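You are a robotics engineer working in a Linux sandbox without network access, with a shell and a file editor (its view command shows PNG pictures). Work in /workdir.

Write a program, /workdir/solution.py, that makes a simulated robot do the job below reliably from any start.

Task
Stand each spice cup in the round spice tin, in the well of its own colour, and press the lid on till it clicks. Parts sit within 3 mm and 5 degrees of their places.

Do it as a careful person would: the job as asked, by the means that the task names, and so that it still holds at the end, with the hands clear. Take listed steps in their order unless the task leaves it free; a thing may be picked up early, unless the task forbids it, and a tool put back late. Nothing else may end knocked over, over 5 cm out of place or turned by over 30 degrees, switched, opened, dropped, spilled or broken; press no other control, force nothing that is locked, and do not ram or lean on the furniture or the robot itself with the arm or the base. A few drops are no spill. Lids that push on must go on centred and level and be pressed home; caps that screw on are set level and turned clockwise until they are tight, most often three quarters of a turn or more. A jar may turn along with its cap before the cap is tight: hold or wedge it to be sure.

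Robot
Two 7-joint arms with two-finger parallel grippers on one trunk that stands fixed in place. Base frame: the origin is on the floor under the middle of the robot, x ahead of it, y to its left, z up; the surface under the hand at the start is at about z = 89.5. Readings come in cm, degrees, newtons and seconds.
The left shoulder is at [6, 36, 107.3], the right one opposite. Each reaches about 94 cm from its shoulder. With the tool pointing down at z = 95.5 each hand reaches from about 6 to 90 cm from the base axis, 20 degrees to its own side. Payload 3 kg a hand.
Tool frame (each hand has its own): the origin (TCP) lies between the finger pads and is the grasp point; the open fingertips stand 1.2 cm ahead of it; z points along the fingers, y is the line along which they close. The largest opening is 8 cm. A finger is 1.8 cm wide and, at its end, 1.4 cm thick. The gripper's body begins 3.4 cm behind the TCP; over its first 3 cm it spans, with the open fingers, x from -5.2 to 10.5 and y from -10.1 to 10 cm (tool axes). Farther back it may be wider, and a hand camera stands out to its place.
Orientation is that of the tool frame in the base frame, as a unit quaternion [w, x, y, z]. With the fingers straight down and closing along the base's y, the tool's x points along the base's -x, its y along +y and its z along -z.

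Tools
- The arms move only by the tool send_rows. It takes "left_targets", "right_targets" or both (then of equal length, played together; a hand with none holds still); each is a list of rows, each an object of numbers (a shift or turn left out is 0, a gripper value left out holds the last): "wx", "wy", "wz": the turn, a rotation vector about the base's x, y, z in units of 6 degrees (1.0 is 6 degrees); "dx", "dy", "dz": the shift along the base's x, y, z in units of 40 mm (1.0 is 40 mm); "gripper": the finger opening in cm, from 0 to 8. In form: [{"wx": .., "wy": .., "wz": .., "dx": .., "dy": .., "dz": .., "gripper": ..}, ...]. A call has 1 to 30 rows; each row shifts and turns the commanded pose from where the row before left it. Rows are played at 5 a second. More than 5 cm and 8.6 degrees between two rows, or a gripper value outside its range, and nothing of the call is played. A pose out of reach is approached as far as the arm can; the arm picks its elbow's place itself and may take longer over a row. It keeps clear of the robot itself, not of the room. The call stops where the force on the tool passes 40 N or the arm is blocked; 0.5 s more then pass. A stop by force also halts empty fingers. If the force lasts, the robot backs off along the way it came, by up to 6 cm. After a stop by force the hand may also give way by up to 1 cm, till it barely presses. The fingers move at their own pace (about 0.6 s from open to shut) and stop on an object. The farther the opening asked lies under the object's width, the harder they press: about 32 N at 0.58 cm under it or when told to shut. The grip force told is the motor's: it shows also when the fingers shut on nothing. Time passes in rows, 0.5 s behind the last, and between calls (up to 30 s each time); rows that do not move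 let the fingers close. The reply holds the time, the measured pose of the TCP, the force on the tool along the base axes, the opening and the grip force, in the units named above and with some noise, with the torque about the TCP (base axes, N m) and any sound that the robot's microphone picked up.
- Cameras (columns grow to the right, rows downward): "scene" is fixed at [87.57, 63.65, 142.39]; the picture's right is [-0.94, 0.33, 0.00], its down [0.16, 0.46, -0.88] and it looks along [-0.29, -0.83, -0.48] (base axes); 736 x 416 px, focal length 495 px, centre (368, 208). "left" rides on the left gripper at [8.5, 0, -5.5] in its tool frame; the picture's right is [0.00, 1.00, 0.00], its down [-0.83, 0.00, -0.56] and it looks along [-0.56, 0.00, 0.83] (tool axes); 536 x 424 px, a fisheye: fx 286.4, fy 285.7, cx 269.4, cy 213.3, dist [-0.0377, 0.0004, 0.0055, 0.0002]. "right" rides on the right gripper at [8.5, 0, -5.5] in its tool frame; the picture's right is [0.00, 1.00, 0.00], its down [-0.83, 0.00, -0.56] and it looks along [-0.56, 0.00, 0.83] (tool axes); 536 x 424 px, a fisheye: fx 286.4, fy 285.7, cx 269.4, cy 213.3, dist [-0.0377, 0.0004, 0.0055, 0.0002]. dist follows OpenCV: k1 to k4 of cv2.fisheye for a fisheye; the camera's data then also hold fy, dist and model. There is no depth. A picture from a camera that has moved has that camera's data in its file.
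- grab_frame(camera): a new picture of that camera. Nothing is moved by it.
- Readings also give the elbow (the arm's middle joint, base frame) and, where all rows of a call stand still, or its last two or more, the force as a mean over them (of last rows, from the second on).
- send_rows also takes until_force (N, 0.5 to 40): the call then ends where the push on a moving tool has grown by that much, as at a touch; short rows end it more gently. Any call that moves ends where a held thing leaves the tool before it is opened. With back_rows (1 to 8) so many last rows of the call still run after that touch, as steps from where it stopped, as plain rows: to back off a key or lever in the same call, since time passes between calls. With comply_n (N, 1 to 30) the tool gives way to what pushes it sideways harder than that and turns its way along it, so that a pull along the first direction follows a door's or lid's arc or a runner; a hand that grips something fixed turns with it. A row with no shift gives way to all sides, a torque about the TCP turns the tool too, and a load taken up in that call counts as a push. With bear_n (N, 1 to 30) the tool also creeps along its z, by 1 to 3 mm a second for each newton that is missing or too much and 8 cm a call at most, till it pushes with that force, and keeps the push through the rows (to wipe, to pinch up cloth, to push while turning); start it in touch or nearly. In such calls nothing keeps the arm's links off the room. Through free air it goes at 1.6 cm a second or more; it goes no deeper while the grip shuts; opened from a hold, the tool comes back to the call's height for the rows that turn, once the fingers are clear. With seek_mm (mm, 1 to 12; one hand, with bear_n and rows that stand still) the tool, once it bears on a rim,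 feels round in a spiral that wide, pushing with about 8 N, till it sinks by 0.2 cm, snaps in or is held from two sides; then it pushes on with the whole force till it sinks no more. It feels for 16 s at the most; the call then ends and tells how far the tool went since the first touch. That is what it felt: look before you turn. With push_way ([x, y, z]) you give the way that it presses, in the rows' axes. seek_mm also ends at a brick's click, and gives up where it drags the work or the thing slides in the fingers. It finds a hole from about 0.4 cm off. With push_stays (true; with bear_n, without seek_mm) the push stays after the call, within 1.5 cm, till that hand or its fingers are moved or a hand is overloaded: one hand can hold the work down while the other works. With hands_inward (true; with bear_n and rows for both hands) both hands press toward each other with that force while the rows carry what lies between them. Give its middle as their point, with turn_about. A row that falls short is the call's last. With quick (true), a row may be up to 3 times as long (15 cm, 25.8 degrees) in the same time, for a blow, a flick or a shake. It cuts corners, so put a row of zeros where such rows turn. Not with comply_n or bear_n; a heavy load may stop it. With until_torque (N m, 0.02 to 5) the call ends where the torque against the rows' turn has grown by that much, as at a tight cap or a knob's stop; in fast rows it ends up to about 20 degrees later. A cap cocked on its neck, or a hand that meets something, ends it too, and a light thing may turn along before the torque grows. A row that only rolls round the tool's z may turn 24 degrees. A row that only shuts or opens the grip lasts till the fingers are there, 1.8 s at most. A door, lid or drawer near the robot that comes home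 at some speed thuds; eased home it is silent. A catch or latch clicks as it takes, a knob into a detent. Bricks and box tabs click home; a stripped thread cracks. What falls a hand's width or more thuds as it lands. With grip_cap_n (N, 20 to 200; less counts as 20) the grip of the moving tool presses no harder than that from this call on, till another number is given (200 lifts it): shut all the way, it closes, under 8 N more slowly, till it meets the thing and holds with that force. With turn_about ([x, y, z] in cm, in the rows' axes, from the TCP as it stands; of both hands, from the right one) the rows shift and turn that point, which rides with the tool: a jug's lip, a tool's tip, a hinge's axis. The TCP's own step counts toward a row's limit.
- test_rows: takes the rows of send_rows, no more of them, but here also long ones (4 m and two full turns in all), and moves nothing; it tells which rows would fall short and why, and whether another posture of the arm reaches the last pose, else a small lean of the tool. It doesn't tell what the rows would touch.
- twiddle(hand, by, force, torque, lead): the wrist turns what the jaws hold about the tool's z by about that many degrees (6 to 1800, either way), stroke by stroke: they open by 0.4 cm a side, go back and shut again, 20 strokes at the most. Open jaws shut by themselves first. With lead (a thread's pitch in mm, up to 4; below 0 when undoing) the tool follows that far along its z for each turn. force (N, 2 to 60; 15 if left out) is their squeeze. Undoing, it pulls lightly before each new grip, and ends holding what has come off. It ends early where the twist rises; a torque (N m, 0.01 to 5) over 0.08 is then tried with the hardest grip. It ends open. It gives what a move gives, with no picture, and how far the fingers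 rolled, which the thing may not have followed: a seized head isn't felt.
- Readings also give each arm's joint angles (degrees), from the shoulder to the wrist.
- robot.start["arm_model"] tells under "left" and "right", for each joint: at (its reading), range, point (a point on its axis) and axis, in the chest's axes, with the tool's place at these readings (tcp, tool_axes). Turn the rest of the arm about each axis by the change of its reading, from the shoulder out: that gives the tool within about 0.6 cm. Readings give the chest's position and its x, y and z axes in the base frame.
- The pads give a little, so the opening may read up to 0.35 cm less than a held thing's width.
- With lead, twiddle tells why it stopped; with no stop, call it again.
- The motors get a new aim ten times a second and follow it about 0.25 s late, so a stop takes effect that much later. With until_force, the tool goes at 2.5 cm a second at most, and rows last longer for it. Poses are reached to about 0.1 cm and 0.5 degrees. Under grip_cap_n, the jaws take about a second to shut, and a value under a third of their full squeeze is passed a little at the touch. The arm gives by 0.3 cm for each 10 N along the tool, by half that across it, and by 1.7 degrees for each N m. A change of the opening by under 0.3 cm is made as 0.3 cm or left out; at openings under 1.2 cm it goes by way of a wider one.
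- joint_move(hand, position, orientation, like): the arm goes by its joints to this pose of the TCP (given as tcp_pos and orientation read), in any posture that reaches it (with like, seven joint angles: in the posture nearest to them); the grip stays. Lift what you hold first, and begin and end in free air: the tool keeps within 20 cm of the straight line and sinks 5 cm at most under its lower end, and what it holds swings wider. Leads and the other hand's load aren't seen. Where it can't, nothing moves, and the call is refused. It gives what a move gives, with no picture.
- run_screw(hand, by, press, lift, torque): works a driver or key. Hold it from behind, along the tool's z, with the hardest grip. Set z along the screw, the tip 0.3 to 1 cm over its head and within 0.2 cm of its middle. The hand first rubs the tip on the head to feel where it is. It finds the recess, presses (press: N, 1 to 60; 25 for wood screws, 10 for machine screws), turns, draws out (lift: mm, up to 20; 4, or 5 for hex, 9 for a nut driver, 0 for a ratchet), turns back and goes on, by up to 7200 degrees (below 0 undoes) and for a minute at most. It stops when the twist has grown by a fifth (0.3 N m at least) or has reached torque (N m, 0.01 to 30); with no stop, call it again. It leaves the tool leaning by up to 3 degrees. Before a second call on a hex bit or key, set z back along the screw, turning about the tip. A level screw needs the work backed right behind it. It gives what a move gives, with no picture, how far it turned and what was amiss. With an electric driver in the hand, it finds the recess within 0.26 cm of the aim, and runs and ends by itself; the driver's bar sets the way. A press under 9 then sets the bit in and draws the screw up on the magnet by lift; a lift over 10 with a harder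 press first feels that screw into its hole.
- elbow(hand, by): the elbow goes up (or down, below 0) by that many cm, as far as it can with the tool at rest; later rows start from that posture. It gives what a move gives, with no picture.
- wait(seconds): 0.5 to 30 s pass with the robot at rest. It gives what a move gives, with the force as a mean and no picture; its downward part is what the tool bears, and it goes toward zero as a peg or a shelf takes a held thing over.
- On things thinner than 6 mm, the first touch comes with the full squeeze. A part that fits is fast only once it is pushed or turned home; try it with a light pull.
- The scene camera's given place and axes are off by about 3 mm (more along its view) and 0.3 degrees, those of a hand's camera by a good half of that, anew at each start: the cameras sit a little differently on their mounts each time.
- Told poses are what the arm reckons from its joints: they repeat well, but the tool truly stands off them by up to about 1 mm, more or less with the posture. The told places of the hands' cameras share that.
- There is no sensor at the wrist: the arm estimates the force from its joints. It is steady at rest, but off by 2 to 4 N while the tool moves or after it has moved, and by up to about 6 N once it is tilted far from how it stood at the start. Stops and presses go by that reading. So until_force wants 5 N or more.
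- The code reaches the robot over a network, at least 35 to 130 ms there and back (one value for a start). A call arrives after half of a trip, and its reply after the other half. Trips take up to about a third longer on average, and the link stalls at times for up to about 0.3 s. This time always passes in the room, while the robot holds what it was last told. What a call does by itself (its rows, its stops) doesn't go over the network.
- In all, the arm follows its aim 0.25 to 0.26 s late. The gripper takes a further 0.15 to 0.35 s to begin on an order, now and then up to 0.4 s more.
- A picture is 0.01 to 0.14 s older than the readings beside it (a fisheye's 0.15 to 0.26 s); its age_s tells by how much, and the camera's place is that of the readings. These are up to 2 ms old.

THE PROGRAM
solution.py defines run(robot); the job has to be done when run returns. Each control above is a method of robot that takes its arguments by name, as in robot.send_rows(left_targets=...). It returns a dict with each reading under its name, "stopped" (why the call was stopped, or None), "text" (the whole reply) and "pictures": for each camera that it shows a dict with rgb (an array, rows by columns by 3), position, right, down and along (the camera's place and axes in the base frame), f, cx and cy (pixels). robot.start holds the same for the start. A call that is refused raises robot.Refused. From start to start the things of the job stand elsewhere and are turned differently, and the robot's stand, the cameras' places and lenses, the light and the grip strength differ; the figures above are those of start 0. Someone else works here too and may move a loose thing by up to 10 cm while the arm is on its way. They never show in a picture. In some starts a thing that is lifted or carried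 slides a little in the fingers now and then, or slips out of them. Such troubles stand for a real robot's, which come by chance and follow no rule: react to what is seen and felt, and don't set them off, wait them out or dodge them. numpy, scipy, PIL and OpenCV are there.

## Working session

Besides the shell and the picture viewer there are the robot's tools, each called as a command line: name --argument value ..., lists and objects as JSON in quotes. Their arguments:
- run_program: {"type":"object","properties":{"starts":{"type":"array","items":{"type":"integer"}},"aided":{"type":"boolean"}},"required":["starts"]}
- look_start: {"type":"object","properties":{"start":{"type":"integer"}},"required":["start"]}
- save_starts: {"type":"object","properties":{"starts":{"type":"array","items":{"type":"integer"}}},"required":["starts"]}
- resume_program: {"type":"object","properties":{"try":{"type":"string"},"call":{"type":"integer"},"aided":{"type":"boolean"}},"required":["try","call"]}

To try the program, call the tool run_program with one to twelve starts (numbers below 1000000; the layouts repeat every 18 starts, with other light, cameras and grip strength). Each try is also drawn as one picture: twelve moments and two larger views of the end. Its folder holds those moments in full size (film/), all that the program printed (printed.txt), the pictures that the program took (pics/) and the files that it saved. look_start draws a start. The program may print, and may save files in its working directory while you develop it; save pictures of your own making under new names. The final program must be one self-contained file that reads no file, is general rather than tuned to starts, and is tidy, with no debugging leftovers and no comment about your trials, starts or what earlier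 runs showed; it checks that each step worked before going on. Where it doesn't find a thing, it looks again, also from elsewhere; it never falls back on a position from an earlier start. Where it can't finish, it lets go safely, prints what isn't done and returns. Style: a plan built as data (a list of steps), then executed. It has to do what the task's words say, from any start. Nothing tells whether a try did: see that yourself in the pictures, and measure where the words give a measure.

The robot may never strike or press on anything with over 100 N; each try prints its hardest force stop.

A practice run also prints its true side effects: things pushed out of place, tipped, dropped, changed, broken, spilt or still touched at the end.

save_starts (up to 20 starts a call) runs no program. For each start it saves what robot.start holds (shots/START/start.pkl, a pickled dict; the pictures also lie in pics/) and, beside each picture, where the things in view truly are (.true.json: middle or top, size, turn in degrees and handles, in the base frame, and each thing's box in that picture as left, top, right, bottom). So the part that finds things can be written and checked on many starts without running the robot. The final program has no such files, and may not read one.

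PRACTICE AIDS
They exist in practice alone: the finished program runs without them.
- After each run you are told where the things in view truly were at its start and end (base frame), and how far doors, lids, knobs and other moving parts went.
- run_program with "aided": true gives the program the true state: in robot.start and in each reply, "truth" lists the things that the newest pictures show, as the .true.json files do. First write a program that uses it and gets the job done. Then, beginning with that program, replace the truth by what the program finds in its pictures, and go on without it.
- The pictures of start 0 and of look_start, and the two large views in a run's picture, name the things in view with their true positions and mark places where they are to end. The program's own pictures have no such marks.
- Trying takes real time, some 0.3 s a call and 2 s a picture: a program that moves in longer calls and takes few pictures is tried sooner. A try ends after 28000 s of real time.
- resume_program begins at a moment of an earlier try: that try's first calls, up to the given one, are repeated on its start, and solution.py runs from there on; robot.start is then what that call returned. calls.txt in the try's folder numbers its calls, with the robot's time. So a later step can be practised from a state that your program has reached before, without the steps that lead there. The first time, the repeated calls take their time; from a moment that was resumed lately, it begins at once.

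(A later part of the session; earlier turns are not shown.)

run_program --starts '[13,14,15,16,17,18,26,27,21,23,28,29]'

```text
start 13: the program ran to its end; ended at 392 s after 179 calls; force stops 0; side effects: none; picture: runs/011_start13/film.png
truly, at the start (base frame, cm): spice tin middle [63.0, -20.2, 92.3], turned -87.0 degrees; turmeric cup middle [65.6, 20.9, 91.9], turned 18.0 degrees; chilli cup middle [79.0, -16.3, 91.9], turned -18.0 degrees; elachi cup middle [56.1, -2.2, 91.9], turned -122.0 degrees; salt cup middle [63.3, 10.2, 91.9], turned -16.0 degrees; jeera cup middle [55.6, 11.6, 91.9], turned -171.0 degrees; pepper cup middle [76.4, -4.0, 91.9], turned -41.0 degrees; cloves cup middle [67.9, -1.4, 91.9], turned 55.0 degrees; masala cup middle [72.8, 7.7, 91.9], turned -152.0 degrees; spice tin lid middle [65.4, -44.9, 91.5], turned 57.0 degrees; dial middle [85.0, -49.0, 94.3], turned to 0.0 degrees (shut 0.0, open 355.0); kitchen timer middle [85.0, -49.0, 91.2], turned -90.0 degrees; fourth bench drawer middle [72.9, -31.3, 76.2], slid to 0.0 (shut 0.0, open 39.0)
truly, at the end (base frame, cm): spice tin middle [63.0, -20.2, 92.3], turned -87.0 degrees; turmeric cup middle [68.8, -19.9, 92.3], turned -34.0 degrees; chilli cup middle [66.4, -15.5, 92.3], turned 22.0 degrees; elachi cup middle [61.5, -14.6, 92.3], turned -132.0 degrees; salt cup middle [57.6, -17.9, 92.3], turned -59.0 degrees; jeera cup middle [57.9, -23.0, 92.3], turned -171.0 degrees; pepper cup middle [62.0, -25.9, 92.3], turned 19.0 degrees; cloves cup middle [66.9, -24.6, 92.3], turned -45.0 degrees; masala cup middle [63.0, -20.2, 92.3], turned -152.0 degrees; spice tin lid middle [63.0, -20.2, 95.9], turned 57.0 degrees; dial middle [85.0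, -49.0, 94.3], turned to 0.0 degrees (shut 0.0, open 355.0)
truly, parts that move: dial turns from 0 (shut) to 355 (open) degrees: 0 at the start, 0 to 0 on the way, 0 at the end; fourth bench drawer slides from 0 (shut) to 390 (open) mm: 0 at the start, 0 to 0 on the way, 0 at the end; roti press lid turns from 0 (shut) to 100 (open) degrees: 100 at the start, 100 to 100 on the way, 100 at the end; third bench drawer slides from 0 (shut) to 390 (open) mm: 0 at the start, 0 to 0 on the way, 0 at the end; filter tap turns from 0 (shut) to 50 (open) degrees: -0 at the start, -0 to -0 on the way, -0 at the end; kitchen scale tare button slides from 0 (shut) to 2 (open) mm: -0 at the start, -0 to -0 on the way, -0 at the end
Trying to stand the yellow cup in its well: stopped in row 5 (right hand): the held thing left the tool.

start 14: the program ran to its end; ended at 399 s after 184 calls; force stops 0; side effects: none; picture: runs/011_start14/film.png
truly, at the start (base frame, cm): spice tin middle [70.9, -20.4, 92.3], turned 93.0 degrees; turmeric cup middle [66.1, 17.1, 91.9], turned 62.0 degrees; chilli cup middle [75.1, -2.7, 91.9], turned 164.0 degrees; elachi cup middle [78.0, 20.1, 91.9], turned -112.0 degrees; salt cup middle [63.3, 7.3, 91.9], turned -180.0 degrees; jeera cup middle [57.3, 16.3, 91.9], turned 122.0 degrees; pepper cup middle [56.5, -4.8, 91.9], turned -24.0 degrees; cloves cup middle [64.7, -3.1, 91.9], turned -81.0 degrees; masala cup middle [76.2, 7.3, 91.9], turned 162.0 degrees; spice tin lid middle [68.5, -43.7, 91.5], turned -68.0 degrees; dial middle [85.0, -49.0, 94.3], turned to 0.0 degrees (shut 0.0, open 355.0); cup of amasi starter middle [85.0, 3.0, 92.8], turned -90.0 degrees
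truly, at the end (base frame, cm): spice tin middle [71.0, -20.4, 92.3], turned 93.0 degrees; turmeric cup middle [65.1, -20.7, 92.3], turned 2.0 degrees; chilli cup middle [67.6, -25.1, 92.3], turned -167.0 degrees; elachi cup middle [72.6, -26.1, 92.3], turned -71.0 degrees; salt cup middle [76.5, -22.7, 92.3], turned 111.0 degrees; jeera cup middle [76.1, -17.7, 92.3], turned 112.0 degrees; pepper cup middle [72.1, -14.6, 92.3], turned -25.0 degrees; cloves cup middle [67.2, -16.0, 92.3], turned -1.0 degrees; masala cup middle [71.1, -20.4, 92.3], turned 171.0 degrees; spice tin lid middle [71.0, -20.4, 95.9], turned -69.0 degrees; dial middle [85.0, -49.0, 94.3], turned to 0.0 degrees (shut 0.0, open 355.0)
truly, parts that move: dial turns from 0 (shut) to 355 (open) degrees: 0 at the start, 0 to 0 on the way, 0 at the end; roti press lid turns from 0 (shut) to 100 (open) degrees: 100 at the start, 100 to 100 on the way, 100 at the end; third bench drawer slides from 0 (shut) to 390 (open) mm: 0 at the start, 0 to 0 on the way, 0 at the end; fourth bench drawer slides from 0 (shut) to 390 (open) mm: 0 at the start, 0 to 0 on the way, 0 at the end; filter tap turns from 0 (shut) to 50 (open) degrees: -0 at the start, -0 to -0 on the way, -0 at the end; kitchen scale tare button slides from 0 (shut) to 2 (open) mm: -0 at the start, -0 to -0 on the way, -0 at the end
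Trying to stand the orange cup in its well: stopped in row 6 (right hand): the held thing left the tool.

start 15: the program ran to its end; ended at 901 s after 409 calls; force stops 1, the hardest at 40 N; side effects: none; picture: runs/011_start15/film.png
truly, at the start (base frame, cm): spice tin middle [71.0, -15.5, 92.3], turned -90.0 degrees; turmeric cup middle [73.0, -0.1, 91.9], turned -83.0 degrees; chilli cup middle [82.9, -1.9, 91.9], turned 158.0 degrees; elachi cup middle [78.8, 14.6, 91.9], turned 61.0 degrees; salt cup middle [61.0, 3.0, 91.9], turned 74.0 degrees; jeera cup middle [62.0, 16.1, 91.9], turned 176.0 degrees; pepper cup middle [70.2, 20.4, 91.9], turned -145.0 degrees; cloves cup middle [84.8, -14.0, 91.9], turned -116.0 degrees; masala cup middle [68.6, 7.1, 91.9], turned -90.0 degrees; spice tin lid middle [72.0, -37.9, 91.5], turned -17.0 degrees; cup of amasi starter middle [90.0, 8.0, 92.8], turned -90.0 degrees
truly, at the end (base frame, cm): spice tin middle [94.8, -29.2, 92.3], turned -116.0 degrees; spice tin lid middle [94.8, -29.2, 95.9], turned -43.0 degrees
truly, parts that move: third bench drawer slides from 0 (shut) to 390 (open) mm: 0 at the start, 0 to 0 on the way, 0 at the end; roti press lid turns from 0 (shut) to 100 (open) degrees: 100 at the start, 100 to 100 on the way, 100 at the end; dial turns from 0 (shut) to 355 (open) degrees: 0 at the start, 0 to 0 on the way, 0 at the end; fourth bench drawer slides from 0 (shut) to 390 (open) mm: 0 at the start, 0 to 0 on the way, 0 at the end; filter tap turns from 0 (shut) to 50 (open) degrees: -0 at the start, -0 to -0 on the way, -0 at the end; kitchen scale tare button slides from 0 (shut) to 2 (open) mm: -0 at the start, -0 to -0 on the way, -0 at the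 end
Trying to stand the black cup in its well: the fingers don't hold the black cup.
Trying to press the lid on: stopped in row 2 (right hand): the force on the tool passed its limit at 40 N (the readings are from after the stop).
Trying to press the lid on: the lid can't be found.
Trying to press the lid on: the lid can't be found.
Trying to press the lid on: the lid can't be found.
NOT DONE: press the lid on.

start 16: the program ran to its end; ended at 414 s after 188 calls; force stops 0; side effects: none; picture: runs/011_start16/film.png
truly, at the start (base frame, cm): spice tin middle [66.0, -15.5, 92.3], turned -90.0 degrees; turmeric cup middle [54.9, 21.7, 91.9], turned 130.0 degrees; chilli cup middle [78.7, -2.2, 91.9], turned -91.0 degrees; elachi cup middle [84.8, 16.1, 91.9], turned 50.0 degrees; salt cup middle [63.2, 5.7, 91.9], turned 120.0 degrees; jeera cup middle [64.1, 21.4, 91.9], turned -104.0 degrees; pepper cup middle [74.5, 6.0, 91.9], turned 66.0 degrees; cloves cup middle [60.5, -2.6, 91.9], turned 5.0 degrees; masala cup middle [74.0, 20.9, 91.9], turned -172.0 degrees; spice tin lid middle [68.7, -36.1, 91.5], turned 176.0 degrees; dial middle [85.0, -44.0, 94.3], turned to 0.0 degrees (shut 0.0, open 355.0)
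truly, at the end (base frame, cm): spice tin middle [66.1, -15.5, 92.3], turned -90.0 degrees; chilli cup middle [69.7, -10.9, 92.3], turned -40.0 degrees; elachi cup middle [64.7, -9.8, 92.3], turned 20.0 degrees; salt cup middle [60.8, -13.0, 92.3], turned 140.0 degrees; jeera cup middle [60.8, -18.0, 92.3], turned -134.0 degrees; pepper cup middle [64.8, -21.2, 92.3], turned 86.0 degrees; cloves cup middle [69.8, -20.1, 92.3], turned 85.0 degrees; masala cup middle [66.1, -15.6, 92.3], turned -172.0 degrees; spice tin lid middle [66.1, -15.5, 95.9], turned 176.0 degrees; dial middle [85.0, -44.0, 94.3], turned to 0.0 degrees (shut 0.0, open 355.0)
truly, parts that move: dial turns from 0 (shut) to 355 (open) degrees: 0 at the start, 0 to 0 on the way, 0 at the end; roti press lid turns from 0 (shut) to 100 (open) degrees: 100 at the start, 100 to 100 on the way, 100 at the end; third bench drawer slides from 0 (shut) to 390 (open) mm: 0 at the start, 0 to 0 on the way, 0 at the end; fourth bench drawer slides from 0 (shut) to 390 (open) mm: 0 at the start, 0 to 0 on the way, 0 at the end; filter tap turns from 0 (shut) to 50 (open) degrees: -0 at the start, -0 to -0 on the way, -0 at the end; kitchen scale tare button slides from 0 (shut) to 2 (open) mm: -0 at the start, -0 to -0 on the way, -0 at the end

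start 17: the program ran to its end; ended at 345 s after 162 calls; force stops 0; side effects: none; picture: runs/011_start17/film.png
truly, at the start (base frame, cm): spice tin middle [66.0, -10.5, 92.3], turned -90.0 degrees; turmeric cup middle [57.3, 6.0, 91.9], turned 65.0 degrees; chilli cup middle [65.5, 3.1, 91.9], turned 31.0 degrees; elachi cup middle [63.6, 18.4, 91.9], turned -4.0 degrees; salt cup middle [73.5, 5.3, 91.9], turned -106.0 degrees; jeera cup middle [59.7, 32.4, 91.9], turned 143.0 degrees; pepper cup middle [65.9, 10.5, 91.9], turned -85.0 degrees; cloves cup middle [80.8, 22.0, 91.9], turned -169.0 degrees; masala cup middle [72.0, 20.3, 91.9], turned 151.0 degrees; spice tin lid middle [67.6, -32.6, 91.5], turned 10.0 degrees; dial middle [85.0, -39.0, 94.3], turned to 0.0 degrees (shut 0.0, open 355.0); water jug middle [90.0, -4.3, 97.0], turned 90.0 degrees; filter tap middle [101.1, -25.0, 108.7], turned to -0.0 degrees (shut 0.0, open 50.0); kitchen timer middle [85.0, -39.0, 91.2], turned -90.0 degrees; fourth bench drawer middle [72.9, -21.3, 76.2], slid to 0.0 (shut 0.0, open 39.0); cup of amasi starter middle [85.0, 13.0, 92.8], turned -90.0 degrees
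truly, at the end (base frame, cm): spice tin middle [66.1, -10.5, 92.3], turned -90.0 degrees; turmeric cup middle [71.9, -10.5, 92.3], turned -4.0 degrees; chilli cup middle [69.7, -5.9, 92.3], turned 31.0 degrees; elachi cup middle [64.8, -4.8, 92.3], turned -24.0 degrees; salt cup middle [60.8, -8.0, 92.3], turned -116.0 degrees; jeera cup middle [60.8, -13.1, 92.3], turned 163.0 degrees; pepper cup middle [64.8, -16.2, 92.3], turned -65.0 degrees; cloves cup middle [69.8, -15.1, 92.3], turned 171.0 degrees; masala cup middle [66.1, -10.5, 92.3], turned 151.0 degrees; spice tin lid middle [66.1, -10.5, 95.9], turned 10.0 degrees
truly, parts that move: dial turns from 0 (shut) to 355 (open) degrees: 0 at the start, 0 to 0 on the way, 0 at the end; filter tap turns from 0 (shut) to 50 (open) degrees: -0 at the start, -0 to -0 on the way, -0 at the end; fourth bench drawer slides from 0 (shut) to 390 (open) mm: 0 at the start, 0 to 0 on the way, 0 at the end; roti press lid turns from 0 (shut) to 100 (open) degrees: 100 at the start, 100 to 100 on the way, 100 at the end; third bench drawer slides from 0 (shut) to 390 (open) mm: 0 at the start, 0 to 0 on the way, 0 at the end; kitchen scale tare button slides from 0 (shut) to 2 (open) mm: -0 at the start, -0 to -0 on the way, -0 at the end

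start 18: the program ran to its end; ended at 411 s after 192 calls; force stops 0; side effects: none; picture: runs/011_start18/film.png
truly, at the start (base frame, cm): spice tin middle [73.9, -26.9, 92.3], turned 170.0 degrees; turmeric cup middle [71.4, 15.7, 91.9], turned 108.0 degrees; chilli cup middle [76.9, -10.3, 91.9], turned -35.0 degrees; elachi cup middle [66.8, -10.4, 91.9], turned 87.0 degrees; salt cup middle [75.1, -0.5, 91.9], turned 48.0 degrees; jeera cup middle [59.8, -9.6, 91.9], turned -163.0 degrees; pepper cup middle [87.3, 12.8, 91.9], turned -55.0 degrees; cloves cup middle [61.3, -0.1, 91.9], turned -108.0 degrees; masala cup middle [61.0, 10.1, 91.9], turned -82.0 degrees; spice tin lid middle [73.5, -50.5, 91.5], turned 18.0 degrees; enamel mug middle [90.0, 45.9, 93.8], turned 90.0 degrees; cup of amasi starter middle [90.0, -2.0, 92.8], turned -90.0 degrees; third bench drawer middle [77.9, 11.2, 76.2], slid to 0.0 (shut 0.0, open 39.0)
truly, at the end (base frame, cm): spice tin middle [74.0, -26.9, 92.3], turned 170.0 degrees; turmeric cup middle [73.1, -32.7, 92.3], turned 128.0 degrees; chilli cup middle [77.9, -31.3, 92.3], turned -125.0 degrees; elachi cup middle [79.9, -26.7, 92.3], turned 68.0 degrees; salt cup middle [77.4, -22.2, 92.3], turned 48.0 degrees; jeera cup middle [72.3, -21.3, 92.3], turned -104.0 degrees; pepper cup middle [68.6, -24.8, 92.3], turned -94.0 degrees; cloves cup middle [68.9, -29.8, 92.3], turned -128.0 degrees; masala cup middle [74.0, -26.9, 92.3], turned -82.0 degrees; spice tin lid middle [74.0, -26.9, 95.9], turned 17.0 degrees
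truly, parts that move: third bench drawer slides from 0 (shut) to 390 (open) mm: 0 at the start, 0 to 0 on the way, 0 at the end; roti press lid turns from 0 (shut) to 100 (open) degrees: 100 at the start, 100 to 100 on the way, 100 at the end; dial turns from 0 (shut) to 355 (open) degrees: 0 at the start, 0 to 0 on the way, 0 at the end; fourth bench drawer slides from 0 (shut) to 390 (open) mm: 0 at the start, 0 to 0 on the way, 0 at the end; filter tap turns from 0 (shut) to 50 (open) degrees: -0 at the start, -0 to -0 on the way, -0 at the end; kitchen scale tare button slides from 0 (shut) to 2 (open) mm: -0 at the start, -0 to -0 on the way, -0 at the end
Trying to stand the yellow cup in its well: stopped in row 6 (right hand): the held thing left the tool.

start 26: the program ran to its end; ended at 369 s after 173 calls; force stops 0; side effects: none; picture: runs/011_start26/film.png
truly, at the start (base frame, cm): spice tin middle [62.5, -11.1, 92.3], turned -89.0 degrees; turmeric cup middle [62.1, 29.0, 91.9], turned -67.0 degrees; chilli cup middle [79.9, -3.4, 91.9], turned 23.0 degrees; elachi cup middle [58.4, 11.4, 91.9], turned -111.0 degrees; salt cup middle [77.6, 29.7, 91.9], turned -87.0 degrees; jeera cup middle [56.9, 3.9, 91.9], turned -90.0 degrees; pepper cup middle [81.8, -16.9, 91.9], turned -2.0 degrees; cloves cup middle [72.2, 5.0, 91.9], turned -89.0 degrees; masala cup middle [70.2, 16.6, 91.9], turned -6.0 degrees; spice tin lid middle [64.3, -35.3, 91.5], turned -29.0 degrees; cup of amasi starter middle [85.0, 13.0, 92.8], turned -90.0 degrees; dial middle [85.0, -39.0, 94.3], turned to 0.0 degrees (shut 0.0, open 355.0); filter tap middle [101.1, -25.0, 108.7], turned to -0.0 degrees (shut 0.0, open 50.0); third bench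 drawer middle [72.9, 26.2, 76.2], slid to 0.0 (shut 0.0, open 39.0); kitchen timer middle [85.0, -39.0, 91.2], turned -90.0 degrees; water jug middle [90.0, -4.3, 97.0], turned 90.0 degrees
truly, at the end (base frame, cm): spice tin middle [62.6, -11.0, 92.3], turned -89.0 degrees; turmeric cup middle [68.5, -10.9, 92.3], turned -57.0 degrees; chilli cup middle [66.2, -6.4, 92.3], turned -28.0 degrees; elachi cup middle [61.2, -5.4, 92.3], turned -100.0 degrees; salt cup middle [57.3, -8.6, 92.3], turned -87.0 degrees; jeera cup middle [57.5, -13.7, 92.3], turned -119.0 degrees; pepper cup middle [61.4, -16.7, 92.3], turned 48.0 degrees; cloves cup middle [66.4, -15.5, 92.3], turned -98.0 degrees; masala cup middle [62.7, -11.1, 92.3], turned -6.0 degrees; spice tin lid middle [62.6, -11.0, 95.9], turned -29.0 degrees
truly, parts that move: dial turns from 0 (shut) to 355 (open) degrees: 0 at the start, 0 to 0 on the way, 0 at the end; filter tap turns from 0 (shut) to 50 (open) degrees: -0 at the start, -0 to -0 on the way, -0 at the end; third bench drawer slides from 0 (shut) to 390 (open) mm: 0 at the start, 0 to 0 on the way, 0 at the end; roti press lid turns from 0 (shut) to 100 (open) degrees: 100 at the start, 100 to 100 on the way, 100 at the end; fourth bench drawer slides from 0 (shut) to 390 (open) mm: 0 at the start, 0 to 0 on the way, 0 at the end; kitchen scale tare button slides from 0 (shut) to 2 (open) mm: -0 at the start, -0 to -0 on the way, -0 at the end

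start 27: the program ran to its end; ended at 447 s after 196 calls; force stops 0; side effects: none; picture: runs/011_start27/film.png
truly, at the start (base frame, cm): spice tin middle [76.0, -10.5, 92.3], turned -90.0 degrees; turmeric cup middle [62.0, -2.8, 91.9], turned -20.0 degrees; chilli cup middle [78.5, 16.1, 91.9], turned 142.0 degrees; elachi cup middle [75.5, 24.5, 91.9], turned -179.0 degrees; salt cup middle [67.3, 25.9, 91.9], turned -144.0 degrees; jeera cup middle [66.7, 5.8, 91.9], turned -53.0 degrees; pepper cup middle [86.7, 4.9, 91.9], turned -167.0 degrees; cloves cup middle [76.4, 7.7, 91.9], turned -106.0 degrees; masala cup middle [86.2, 30.4, 91.9], turned -48.0 degrees; spice tin lid middle [73.8, -31.6, 91.5], turned 79.0 degrees
truly, at the end (base frame, cm): spice tin middle [76.0, -10.6, 92.3], turned -90.0 degrees; turmeric cup middle [81.8, -10.6, 92.3], turned -70.0 degrees; chilli cup middle [79.7, -6.1, 92.3], turned 162.0 degrees; elachi cup middle [74.7, -4.9, 92.3], turned 142.0 degrees; salt cup middle [70.8, -8.0, 92.3], turned -144.0 degrees; jeera cup middle [70.8, -13.1, 92.3], turned -65.0 degrees; pepper cup middle [74.7, -16.2, 92.3], turned -147.0 degrees; cloves cup middle [79.6, -15.1, 92.3], turned 154.0 degrees; masala cup middle [76.1, -10.6, 92.3], turned -58.0 degrees; spice tin lid middle [76.0, -10.6, 95.9], turned 79.0 degrees
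truly, parts that move: third bench drawer slides from 0 (shut) to 390 (open) mm: 0 at the start, 0 to 0 on the way, 0 at the end; dial turns from 0 (shut) to 355 (open) degrees: 0 at the start, 0 to 0 on the way, 0 at the end; filter tap turns from 0 (shut) to 50 (open) degrees: -0 at the start, -0 to -0 on the way, -0 at the end; fourth bench drawer slides from 0 (shut) to 390 (open) mm: 0 at the start, 0 to 0 on the way, 0 at the end; roti press lid turns from 0 (shut) to 100 (open) degrees: 100 at the start, 100 to 100 on the way, 100 at the end; kitchen scale tare button slides from 0 (shut) to 2 (open) mm: -0 at the start, -0 to -0 on the way, -0 at the end

start 21: the program ran to its end; ended at 341 s after 161 calls; force stops 0; side effects: none; picture: runs/011_start21/film.png
truly, at the start (base frame, cm): spice tin middle [66.0, -15.5, 92.3], turned -90.0 degrees; turmeric cup middle [56.5, 21.6, 91.9], turned -162.0 degrees; chilli cup middle [64.1, 6.5, 91.9], turned 168.0 degrees; elachi cup middle [56.8, 8.6, 91.9], turned -104.0 degrees; salt cup middle [53.5, -13.1, 91.9], turned -85.0 degrees; jeera cup middle [70.9, 22.9, 91.9], turned -50.0 degrees; pepper cup middle [54.1, -0.6, 91.9], turned -5.0 degrees; cloves cup middle [66.2, -2.5, 91.9], turned 84.0 degrees; masala cup middle [75.7, 4.8, 91.9], turned -90.0 degrees; spice tin lid middle [69.5, -37.1, 91.5], turned 2.0 degrees
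truly, at the end (base frame, cm): spice tin middle [66.1, -15.5, 92.3], turned -90.0 degrees; turmeric cup middle [72.0, -15.5, 92.3], turned 158.0 degrees; chilli cup middle [69.7, -11.0, 92.3], turned 158.0 degrees; elachi cup middle [64.8, -9.8, 92.3], turned -103.0 degrees; salt cup middle [60.9, -13.0, 92.3], turned -65.0 degrees; jeera cup middle [60.9, -18.1, 92.3], turned -23.0 degrees; pepper cup middle [64.7, -21.2, 92.3], turned -5.0 degrees; cloves cup middle [69.7, -20.1, 92.3], turned 164.0 degrees; masala cup middle [66.1, -15.5, 92.3], turned -90.0 degrees; spice tin lid middle [66.1, -15.5, 95.9], turned 1.0 degrees; dial middle [85.0, -44.0, 94.3], turned to 0.0 degrees (shut 0.0, open 355.0)
truly, parts that move: dial turns from 0 (shut) to 355 (open) degrees: 0 at the start, 0 to 0 on the way, 0 at the end; roti press lid turns from 0 (shut) to 100 (open) degrees: 100 at the start, 100 to 100 on the way, 100 at the end; third bench drawer slides from 0 (shut) to 390 (open) mm: 0 at the start, 0 to 0 on the way, 0 at the end; fourth bench drawer slides from 0 (shut) to 390 (open) mm: 0 at the start, 0 to 0 on the way, 0 at the end; filter tap turns from 0 (shut) to 50 (open) degrees: -0 at the start, -0 to -0 on the way, -0 at the end; kitchen scale tare button slides from 0 (shut) to 2 (open) mm: -0 at the start, -0 to -0 on the way, -0 at the end

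start 23: the program ran to its end; ended at 429 s after 198 calls; force stops 0; side effects: none; picture: runs/011_start23/film.png
truly, at the start (base frame, cm): spice tin middle [67.6, -10.0, 92.3], turned -93.0 degrees; turmeric cup middle [63.5, 19.1, 91.9], turned -90.0 degrees; chilli cup middle [59.5, 10.4, 91.9], turned 42.0 degrees; elachi cup middle [73.5, 16.9, 91.9], turned -7.0 degrees; salt cup middle [78.9, 29.8, 91.9], turned 86.0 degrees; jeera cup middle [61.5, 3.3, 91.9], turned -91.0 degrees; pepper cup middle [69.3, 30.4, 91.9], turned 117.0 degrees; cloves cup middle [82.5, -1.6, 91.9], turned 70.0 degrees; masala cup middle [80.5, 8.8, 91.9], turned 159.0 degrees; spice tin lid middle [69.0, -32.7, 91.5], turned -174.0 degrees
truly, at the end (base frame, cm): spice tin middle [67.8, -10.0, 92.3], turned -93.0 degrees; turmeric cup middle [73.6, -10.4, 92.3], turned -120.0 degrees; chilli cup middle [71.7, -5.7, 92.3], turned 32.0 degrees; elachi cup middle [66.8, -4.4, 92.3], turned -27.0 degrees; salt cup middle [62.7, -7.3, 92.3], turned 66.0 degrees; jeera cup middle [62.4, -12.3, 92.3], turned -131.0 degrees; pepper cup middle [66.2, -15.7, 92.3], turned 66.0 degrees; cloves cup middle [71.1, -14.8, 92.3], turned 1.0 degrees; masala cup middle [67.8, -10.1, 92.3], turned 139.0 degrees; spice tin lid middle [67.8, -10.0, 95.9], turned -173.0 degrees
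truly, parts that move: third bench drawer slides from 0 (shut) to 390 (open) mm: 0 at the start, 0 to 0 on the way, 0 at the end; roti press lid turns from 0 (shut) to 100 (open) degrees: 100 at the start, 100 to 100 on the way, 100 at the end; dial turns from 0 (shut) to 355 (open) degrees: 0 at the start, 0 to 0 on the way, 0 at the end; filter tap turns from 0 (shut) to 50 (open) degrees: -0 at the start, -0 to -0 on the way, -0 at the end; fourth bench drawer slides from 0 (shut) to 390 (open) mm: 0 at the start, 0 to 0 on the way, 0 at the end; kitchen scale tare button slides from 0 (shut) to 2 (open) mm: -0 at the start, -0 to -0 on the way, -0 at the end
Trying to stand the black cup in its well: the well can't be reached with this grasp.
Trying to stand the black cup in its well: the well can't be reached with this grasp.

start 28: the program ran to its end; ended at 375 s after 174 calls; force stops 0; side effects: none; picture: runs/011_start28/film.png
truly, at the start (base frame, cm): spice tin middle [67.2, -24.3, 92.3], turned -90.0 degrees; turmeric cup middle [58.8, 3.3, 91.9], turned -32.0 degrees; chilli cup middle [80.6, -21.8, 91.9], turned -163.0 degrees; elachi cup middle [62.4, -3.8, 91.9], turned -90.0 degrees; salt cup middle [62.2, 12.8, 91.9], turned -124.0 degrees; jeera cup middle [65.0, -10.3, 91.9], turned -89.0 degrees; pepper cup middle [74.0, -11.0, 91.9], turned -75.0 degrees; cloves cup middle [79.5, 12.9, 91.9], turned -27.0 degrees; masala cup middle [73.1, 3.7, 91.9], turned -88.0 degrees; spice tin lid middle [70.3, -49.8, 91.5], turned 55.0 degrees
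truly, at the end (base frame, cm): spice tin middle [67.2, -24.3, 92.3], turned -90.0 degrees; turmeric cup middle [73.1, -24.4, 92.3], turned -62.0 degrees; chilli cup middle [71.0, -19.8, 92.3], turned -143.0 degrees; elachi cup middle [66.0, -18.5, 92.3], turned -70.0 degrees; salt cup middle [62.0, -21.7, 92.3], turned 166.0 degrees; jeera cup middle [62.0, -26.8, 92.3], turned -98.0 degrees; pepper cup middle [65.8, -30.0, 92.3], turned -65.0 degrees; cloves cup middle [70.8, -28.9, 92.3], turned -97.0 degrees; masala cup middle [67.3, -24.3, 92.3], turned -87.0 degrees; spice tin lid middle [67.2, -24.3, 95.9], turned 55.0 degrees
truly, parts that move: third bench drawer slides from 0 (shut) to 390 (open) mm: 0 at the start, 0 to 0 on the way, 0 at the end; roti press lid turns from 0 (shut) to 100 (open) degrees: 100 at the start, 100 to 100 on the way, 100 at the end; dial turns from 0 (shut) to 355 (open) degrees: 0 at the start, 0 to 0 on the way, 0 at the end; fourth bench drawer slides from 0 (shut) to 390 (open) mm: 0 at the start, 0 to 0 on the way, 0 at the end; filter tap turns from 0 (shut) to 50 (open) degrees: -0 at the start, -0 to -0 on the way, -0 at the end; kitchen scale tare button slides from 0 (shut) to 2 (open) mm: -0 at the start, -0 to -0 on the way, -0 at the end

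start 29: the program ran to its end; ended at 428 s after 188 calls; force stops 0; side effects: none; picture: runs/011_start29/film.png
truly, at the start (base frame, cm): spice tin middle [73.4, -10.9, 92.3], turned -100.0 degrees; turmeric cup middle [67.9, 19.8, 91.9], turned 5.0 degrees; chilli cup middle [92.5, -17.6, 91.9], turned -161.0 degrees; elachi cup middle [64.3, 11.3, 91.9], turned -159.0 degrees; salt cup middle [71.5, 29.7, 91.9], turned 91.0 degrees; jeera cup middle [67.8, 3.7, 91.9], turned -87.0 degrees; pepper cup middle [74.2, 10.5, 91.9], turned -88.0 degrees; cloves cup middle [82.5, 7.9, 91.9], turned -131.0 degrees; masala cup middle [77.4, 17.9, 91.9], turned -86.0 degrees; spice tin lid middle [77.0, -33.9, 91.5], turned 0.0 degrees
truly, at the end (base frame, cm): spice tin middle [73.5, -10.9, 92.3], turned -100.0 degrees; turmeric cup middle [79.4, -12.0, 92.3], turned -36.0 degrees; chilli cup middle [78.0, -7.0, 92.3], turned -102.0 degrees; elachi cup middle [73.3, -5.0, 92.3], turned -138.0 degrees; salt cup middle [68.8, -7.4, 92.3], turned 71.0 degrees; jeera cup middle [68.0, -12.4, 92.3], turned -117.0 degrees; pepper cup middle [71.3, -16.3, 92.3], turned -69.0 degrees; cloves cup middle [76.3, -16.1, 92.3], turned -71.0 degrees; masala cup middle [73.6, -10.9, 92.3], turned -86.0 degrees; spice tin lid middle [73.5, -10.9, 95.9], turned 0.0 degrees
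truly, parts that move: third bench drawer slides from 0 (shut) to 390 (open) mm: 0 at the start, 0 to 0 on the way, 0 at the end; dial turns from 0 (shut) to 355 (open) degrees: 0 at the start, 0 to 0 on the way, 0 at the end; filter tap turns from 0 (shut) to 50 (open) degrees: -0 at the start, -0 to -0 on the way, -0 at the end; fourth bench drawer slides from 0 (shut) to 390 (open) mm: 0 at the start, 0 to 0 on the way, 0 at the end; kitchen scale tare button slides from 0 (shut) to 2 (open) mm: -0 at the start, -0 to -0 on the way, -0 at the end
```

```bash
cd /workdir && n=$(grep -n "passed its limit" runs/011_start15/trace.txt | head -1| cut -d: -f1); sed -n "$((n-34)),$((n+22))p" runs/011_start15/trace.txt | sed 's/array//g' | cut -c1-300
```

```text
  seated? yellow 0.91 [-0.02 -0.03 -0.02] 0.1
  seated? red 0.9 [-0.    0.02 -0.01] 0.7
  seated? green 0.96 [ 0.01 -0.01  0.01] 0.3
  seated? blue 0.82 [0.18 0.04 0.14] 1.8
  seated? purple 0.85 [0.01 0.04 0.  ] 0.4
  seated? black 0.49 [-0.02 -0.1  -0.01] 0.9
   [167] t=362.2 r n=7 [69.62, -21.17, 102.91] w 4.88 F [-2.2, 1.1, -0.7]  
   [168] t=363.7 r n=1 [69.58, -21.12, 102.89] w 0.0 F [-1.1, -1.1, -0.4]  
   [169] t=368.2 r n=20 [69.62, -21.18, 96.04] w 0.0 F [-1.6, -0.9, -0.5] {'until_force': 7} ["stopped in row 20 (right hand): the force on the tool changed by as much as was asked; the commanded pose now lies on the row's li"]
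  probe black 0.04
   [170] t=370.5 r n=9 [69.55, -21.16, 102.86] w 0.0 F [-1.7, -0.7, -1.2]  
  seated? white 0.85 [ 0.07 -0.    0.  ] 1.0
  seated? orange 0.97 [-0.03  0.04 -0.03] 0.4
  transfer lid right Thing 0.02 None 20 lean 0 rel 0 gap [1.87] 4.9
   [171] t=372.5 r n=1 [69.55, -21.16, 102.86] w 4.88 F [-1.5, -0.5, -1.2]  
   [172] t=375.0 r n=10 [71.8, -37.91, 100.17] w 4.88 F [-1.8, 1.3, -2.2]  
   [173] pic 48 right
  find lid 0.77 (([ 71.87, -37.87,  89.51]), 0)
   [174] t=380.2 r n=22 [71.91, -37.91, 92.78] w 4.88 F [-1.7, -0.4, -0.2] {'until_force': 7} 
   [175] t=381.8 r n=1 [71.91, -37.91, 92.79] w 2.77 F [-1.6, -1.0, -0.4]  
   [176] t=384.2 r n=9 [71.88, -37.86, 100.12] w 2.77 F [-1.4, -1.0, -3.8]  
   [177] pic 49 right
  held 0.59 [ 0.11  0.12 -0.05] [-0.23 -0.06 57.3 ]
   [178] t=387.4 r n=12 [71.07, -15.63, 100.76] w 2.77 F [-1.8, -1.0, -3.2]  
   [179] pic 50 right
  held 0.9 [ 0.09  0.11 -0.06] [-0.21 -0.36 57.3 ]
   [180] t=389.5 r n=6 [71.0, -15.5, 100.74] w 2.77 F [-1.7, -0.9, -3.2]  
   [181] t=393.1 r n=16 [70.99, -15.5, 97.35] w 2.77 F [-1.4, 0.9, -1.9] {'until_force': 7} ["stopped in row 15 (right hand): the force on the tool changed by as much as was asked; the commanded pose now lies on the row's li"]
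   [182] pic 51 right
  held 0.89 [ 0.08  0.1  -0.04] [-0.43  0.07 57.3 ]
  lid at [0.02 0.06 0.17] 0.4 [0.   0.07 0.2 ]
   [183] t=396.7 r n=14 [71.02, -15.53, 97.12] w 2.77 F [-9.6, -3.5, 23.1] {'until_force': 30} ['heard: snap']
  lid [ 0.03  0.04 -0.03] ['heard: snap']
   [184] t=398.5 r n=1 [71.05, -15.52, 97.12] w 3.74 F [-1.0, -0.2, -3.1]  
   [185] t=399.4 r n=7 [70.99, -15.55, 96.69] w 3.74 F [-1.6, 0.0, 0.0]  ['stopped in row 2 (right hand): the force on the tool passed its limit at 40 N (the readings are from after the stop); the commande']
Trying to press the lid on: stopped in row 2 (right hand): the force on the tool passed its limit at 40 N (the readings are from after the stop).
   [186] t=401.9 r n=10 [70.99, -15.54, 105.42] w 3.74 F [-1.7, 1.7, -1.6]  
  transfer lid right Thing 0.0 [ 61.3  -18.51  95.86] 42 lean 1 rel 0 gap [1.83] 4.2
   [187] t=405.0 r n=1 [70.99, -15.54, 105.42] w 4.17 F [-1.8, 1.6, -1.4]  
   [188] t=407.2 r n=8 [70.92, -15.43, 100.76] w 4.17 F [-1.1, -0.4, -1.3]  
   [189] pic 52 right
  find lid 0.67 (([ 70.92, -15.52,  93.95]), 0)
   [190] t=410.5 r n=13 [70.9, -15.48, 97.24] w 4.17 F [-1.0, 0.8, -0.8] {'until_force': 7} 
   [191] t=411.6 r n=1 [70.92, -15.51, 97.25] w 2.77 F [-0.4, 0.6, -0.4]  
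   [192] t=413.6 r n=7 [70.84, -15.52, 100.69] w 2.77 F [-1.6, -0.5, -12.6]  
   [193] pic 53 right
  held 0.9 [ 0.02  0.05 -0.02] [-0.6  -0.43 57.3 ]
   [194] t=417.9 r n=12 [67.08, 6.96, 100.19] w 2.77 F [-0.3, 0.6, -10.8]  
   [195] pic 54 right
  held 0.78 [0.02 0.06 0.03] [ 0.41 -0.56 57.3 ]
  lay [67.   7.  89.5] 0.0 0 1
   [196] t=421.3 r n=24 [67.02, 6.98, 97.26] w 2.77 F [-1.8, 0.2, -9.6] {'until_force': 7} ["stopped in row 13 (right hand): the force on the tool changed by as much as was asked; the commanded pose now lies on the row's li"]
   [197] t=423.3 r n=7 [67.14, 6.93, 100.18] w 2.77 F [-0.2, -0.9, -11.2]  
   [198] t=427.6 r n=18 [72.11, -36.06, 100.24] w 2.77 F [-1.8, 0.7, -10.5]  
   [199] pic 55 right
  held 0.84 [ 0.06  0.13 -0.02] [-0.13 -0.03 57.3 ]
  lay [ 72.  -36.   89.5] 0.0 0 0
```

```bash
cd /workdir && for r in runs/011_start*; do echo $r; grep -A3 -E "'until_force': (30|38)" $r/trace.txt | grep -v "^  lid " | head -3| sed 's/array//g' | cut -c1-210; done; sed -n 183,188p runs/011_start15/calls.txt | cut -c1-900
```

```text
runs/011_start13
   [174] t=382.8 r n=14 [63.09, -20.18, 97.17] w 2.75 F [-0.2, 0.2, 1.2] {'until_force': 30} ['heard: snap', "stopped in row 14 (right hand): the force on the tool changed by as much as was asked; the commanded
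   [175] t=384.0 r n=1 [63.06, -20.26, 97.11] w 3.75 F [-0.1, 0.2, -0.5]  
   [176] t=386.1 r n=7 [63.01, -20.26, 100.67] w 3.75 F [-0.6, -0.2, -2.0]  
runs/011_start14
   [179] t=389.4 r n=14 [71.04, -20.39, 97.14] w 2.73 F [0.2, -1.5, -1.6] {'until_force': 30} ['heard: snap', "stopped in row 14 (right hand): the force on the tool changed by as much as was asked; the commande
   [180] t=390.6 r n=1 [70.98, -20.41, 97.04] w 3.74 F [1.2, -1.4, -2.2]  
   [181] t=392.6 r n=7 [71.01, -20.44, 100.67] w 3.74 F [2.2, -1.2, -0.5]  
runs/011_start15
   [183] t=396.7 r n=14 [71.02, -15.53, 97.12] w 2.77 F [-9.6, -3.5, 23.1] {'until_force': 30} ['heard: snap']
   [184] t=398.5 r n=1 [71.05, -15.52, 97.12] w 3.74 F [-1.0, -0.2, -3.1]  
   [185] t=399.4 r n=7 [70.99, -15.55, 96.69] w 3.74 F [-1.6, 0.0, 0.0]  ['stopped in row 2 (right hand): the force on the tool passed its limit at 40 N (the readings are from after the stop); the commande']
runs/011_start16
   [182] t=402.3 r n=14 [66.01, -15.55, 97.12] w 2.76 F [-7.3, -1.6, 23.3] {'until_force': 30} ['heard: snap']
   [183] t=404.3 r n=1 [66.01, -15.55, 97.12] w 3.75 F [-0.7, 0.3, -1.8]  
   [184] t=406.3 r n=7 [65.94, -15.61, 99.19] w 3.75 F [-0.8, 0.7, -1.4]  
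runs/011_start17
   [156] t=332.9 r n=14 [65.93, -10.6, 97.14] w 2.74 F [-8.0, -2.6, 25.9] {'until_force': 30} ['heard: snap']
   [157] t=335.3 r n=1 [65.95, -10.59, 97.14] w 3.74 F [0.7, 2.5, -0.5]  
   [158] t=337.2 r n=7 [66.0, -10.61, 99.18] w 3.74 F [-0.2, 1.1, -1.6]  
runs/011_start18
   [186] t=399.5 r n=14 [73.87, -26.95, 97.12] w 2.74 F [-6.8, -1.9, 24.8] {'until_force': 30} ['heard: snap']
   [187] t=401.3 r n=1 [73.9, -26.95, 97.11] w 3.75 F [0.5, -0.5, 0.9]  
   [188] t=403.2 r n=7 [73.8, -26.99, 99.25] w 3.75 F [0.4, -0.6, -0.5]  
runs/011_start21
   [156] t=331.9 r n=14 [65.96, -15.48, 97.32] w 2.74 F [1.8, 0.8, 1.8] {'until_force': 30} ['heard: snap', "stopped in row 14 (right hand): the force on the tool changed by as much as was asked; the commanded 
   [157] t=332.9 r n=1 [65.97, -15.48, 97.24] w 3.74 F [1.1, 1.6, 1.5]  
   [158] t=334.8 r n=7 [65.94, -15.46, 100.82] w 3.74 F [-1.1, -0.1, 1.4]  
runs/011_start23
   [192] t=417.3 r n=14 [68.0, -9.91, 97.11] w 2.77 F [-5.9, -0.5, 28.8] {'until_force': 30} ['heard: snap']
   [193] t=419.1 r n=1 [68.04, -9.91, 97.11] w 3.74 F [-0.6, 0.6, 1.0]  
   [194] t=421.1 r n=7 [67.94, -9.93, 98.99] w 3.74 F [0.6, -0.4, -1.0]  
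runs/011_start26
   [168] t=359.7 r n=14 [62.85, -10.94, 97.15] w 2.74 F [1.9, -0.4, 1.2] {'until_force': 30} ['heard: snap', "stopped in row 14 (right hand): the force on the tool changed by as much as was asked; the commanded
   [169] t=360.9 r n=1 [62.85, -10.94, 97.1] w 3.74 F [2.0, 0.2, 0.9]  
   [170] t=362.8 r n=7 [62.84, -10.91, 100.64] w 3.74 F [1.2, 0.0, 0.9]  
runs/011_start27
   [190] t=433.9 r n=14 [75.97, -10.58, 97.12] w 2.72 F [-9.2, -2.3, 25.9] {'until_force': 30} ['heard: snap']
   [191] t=436.0 r n=1 [76.05, -10.58, 97.14] w 3.74 F [-2.4, 0.8, 2.0]  
   [192] t=438.1 r n=7 [75.92, -10.6, 98.96] w 3.74 F [-0.8, -0.2, -1.7]  
runs/011_start28
   [168] t=363.1 r n=14 [67.3, -24.3, 97.11] w 2.76 F [-5.7, -1.1, 26.7] {'until_force': 30} ['heard: snap']
   [169] t=365.6 r n=1 [67.3, -24.32, 97.11] w 3.75 F [1.4, -0.1, 0.4]  
   [170] t=367.6 r n=7 [67.24, -24.34, 99.08] w 3.75 F [1.3, 1.5, -1.3]  
runs/011_start29
   [182] t=415.1 r n=14 [73.68, -10.98, 97.07] w 2.77 F [-7.6, -3.4, 25.6] {'until_force': 30} ['heard: snap']
   [183] t=417.6 r n=1 [73.71, -10.98, 97.07] w 3.76 F [-1.1, -1.3, 0.4]  
   [184] t=419.6 r n=7 [73.65, -11.06, 99.07] w 3.76 F [-1.9, -2.1, -0.2]  
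183 396.7 s send_rows
184 398.5 s send_rows
185 399.4 s send_rows
186 401.9 s send_rows
187 405.0 s send_rows
188 407.2 s send_rows
```

```bash
cd /workdir && n=$(grep -n "can't be reached" runs/011_start23/trace.txt | head -1| cut -d: -f1); sed -n "$((n-10)),$((n+50))p" runs/011_start23/trace.txt | sed 's/array//g' | cut -c1-170 | grep -v "pic "; grep -E "seated\?|probe|lid" runs/011_start16/trace.txt | tail -16 | cut -c1-120; grep -h "heard" runs/0*/trace.txt | grep -o "heard: [a-z, ]*" | sort | uniq -c
```

```text
   [115] t=250.5 l n=1 [46.06, 45.89, 116.01] w 3.51 F [0.1, 0.2, 0.2]  
   [116] t=254.9 r n=19 [46.01, -45.88, 116.03] w 2.3 F [-1.0, 0.7, 0.0]  
   [117] t=258.5 l n=15 [69.23, 30.14, 101.53] w 3.51 F [-0.3, 1.1, 0.8]  
  find black 0.71 (([69.5 , 30.13, 89.53]), 0)
   [119] t=263.7 l n=22 [69.51, 30.14, 94.18] w 3.51 F [0.1, -0.1, 1.4] {'until_force': 7} 
   [120] t=264.9 l n=1 [69.51, 30.15, 94.19] w 1.4 F [0.3, -0.2, 1.4]  
   [121] t=267.3 l n=9 [69.53, 30.17, 101.51] w 1.4 F [-0.5, 0.5, -0.8]  
  held 0.65 [ 0.58  0.08 -0.47] [-4.23  4.24 56.99]
Trying to stand the black cup in its well: the well can't be reached with this grasp.
   [123] t=269.6 l n=7 [69.5, 30.16, 105.55] w 1.4 F [0.5, 0.5, -1.3]  
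   [124] t=272.9 l n=7 [69.49, 29.6, 100.91] w 1.4 F [0.5, -0.4, -1.2]  
  held 0.67 [ 0.57  0.09 -0.46] [-0.36 -0.21 57.3 ]
  lay [69.  30.  89.5] 0.0 4 0
   [126] t=277.9 l n=24 [69.53, 29.63, 94.37] w 1.4 F [-0.4, -0.4, 1.5] {'until_force': 7} ["stopped in row 20 (left hand): the force on the tool changed by as much as wa
   [127] t=279.1 l n=1 [69.5, 29.66, 94.35] w 2.3 F [0.9, -0.7, 0.8]  
   [128] t=281.4 l n=9 [69.52, 29.66, 101.0] w 2.3 F [0.6, -0.1, -1.9]  
  transfer black left Thing 2.25 None -30 lean 10 rel 10 gap [3.35] 3.5
   [129] t=283.2 l n=1 [69.51, 29.66, 100.99] w 3.51 F [0.3, 0.1, -1.8]  
   [130] t=285.0 l n=6 [68.99, 30.01, 101.44] w 3.51 F [0.9, -1.3, -1.0]  
  find black 0.72 (([69.41, 29.85, 89.54]), 0)
   [132] t=290.1 l n=21 [69.38, 29.8, 94.15] w 3.51 F [0.7, 0.5, 1.1] {'until_force': 7} 
   [133] t=291.4 l n=1 [69.39, 29.78, 94.24] w 1.4 F [1.0, 0.7, 1.4]  
   [134] t=293.8 l n=9 [69.34, 29.86, 101.47] w 1.4 F [-0.2, 0.2, -1.4]  
  held 0.62 [ 0.57  0.07 -0.45] [-4.47  3.24 57.03]
Trying to stand the black cup in its well: the well can't be reached with this grasp.
   [136] t=296.3 l n=8 [69.38, 29.87, 105.52] w 1.4 F [-0.6, 0.2, -2.2]  
   [137] t=299.7 l n=7 [69.52, 29.66, 100.89] w 1.4 F [0.6, 0.5, -0.2]  
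  held 0.68 [ 0.58  0.08 -0.44] [ 0.16  0.05 57.3 ]
  lay [69.  30.  89.5] 0.0 5 0
   [139] t=304.7 l n=24 [69.45, 29.58, 94.35] w 1.4 F [0.4, 1.0, -0.1] {'until_force': 7} ["stopped in row 21 (left hand): the force on the tool changed by as much as was
   [140] t=306.2 l n=1 [69.45, 29.58, 94.34] w 2.3 F [0.3, 0.9, -0.4]  
   [141] t=308.6 l n=9 [69.5, 29.6, 100.97] w 2.3 F [0.8, -0.4, -1.3]  
  transfer black left Thing 2.25 None -30 lean 10 rel 10 gap [3.35] 3.5
   [142] t=310.4 l n=1 [69.5, 29.6, 100.97] w 3.51 F [1.0, -0.4, -1.4]  
   [143] t=312.2 l n=6 [69.03, 30.01, 101.48] w 3.51 F [0.0, -0.1, -0.6]  
  find black 0.7 (([69.22, 29.75, 89.53]), 0)
   [145] t=317.2 l n=21 [69.19, 29.72, 94.18] w 3.51 F [0.0, -0.6, 1.5] {'until_force': 7} 
   [146] t=318.4 l n=1 [69.19, 29.73, 94.19] w 1.4 F [0.0, -0.7, 1.6]  
   [147] t=320.8 l n=9 [69.2, 29.72, 101.46] w 1.4 F [-0.5, -0.3, -0.6]  
  held 0.64 [ 0.26 -0.01 -0.12] [-2.49  1.49 57.23]
   [149] t=325.6 l n=19 [66.53, -15.89, 101.35] w 1.4 F [0.0, 0.6, -0.4]  
  held 0.78 [ 0.21 -0.   -0.34] [ 0.65 -1.97 57.26]
  find tin 0.81 (([ 67.68, -10.15,  89.95]), 0)
   [151] t=328.2 l n=6 [66.12, -16.18, 100.61] w 1.4 F [1.0, -0.4, -0.1]  
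   [152] t=331.4 l n=13 [66.13, -16.22, 96.09] w 1.4 F [0.2, -1.0, 0.9] {'until_force': 7} 
   [153] t=333.9 l n=10 [66.14, -16.22, 94.7] w 1.4 F [-0.1, 0.5, 1.9] {'until_force': 7} ["stopped in row 10 (left hand): the force on the tool changed by as much as was
  short [ 0.03 -0.03  0.12]
   [154] t=335.0 l n=1 [66.14, -16.21, 94.7] w 2.3 F [-0.2, 0.1, 1.4]  
   [155] t=337.4 l n=9 [66.13, -16.25, 101.03] w 2.3 F [0.8, -0.3, -0.2]  
  find tin 0.82 (([ 67.65, -10.17,  89.95]), 0)
  seated? black 0.66 [-0.01  0.13  0.12] 1.3
  seated? yellow 0.83 [ 0.01 -0.02 -0.  ] 0.6
  seated? yellow 0.91 [-0.01 -0.01  0.01] 0.3
  seated? red 0.88 [-0.03 -0.03 -0.03] 0.5
  seated? green 0.9 [-0.04 -0.02  0.02] 0.1
  seated? blue 0.88 [0.03 0.01 0.05] 0.6
  seated? purple 0.86 [ 0.02  0.02 -0.01] 0.5
  seated? black 0.55 [-0.07 -0.02  0.02] 1.2
  probe black 0.04
  seated? white 0.83 [0.06 0.03 0.  ] 0.6
  seated? orange 0.98 [-0.01 -0.03 -0.02] 0.3
  transfer lid right Thing 0.01 None 30 lean 0 rel 0 gap [0.98] 4.9
  find lid 0.78 (array([ 68.54, -36.15,  89.55]), 0)
  lid at [0.   0.02 0.17] 0.4 [-0.02  0.01  0.18]
  lid [ 0.06  0.09 -0.18] ['heard: snap']
  lid seen 0.72 [0.   0.02 0.03] 0.3
Done: press the lid on.
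     52 heard: snap
      1 heard: thud
```

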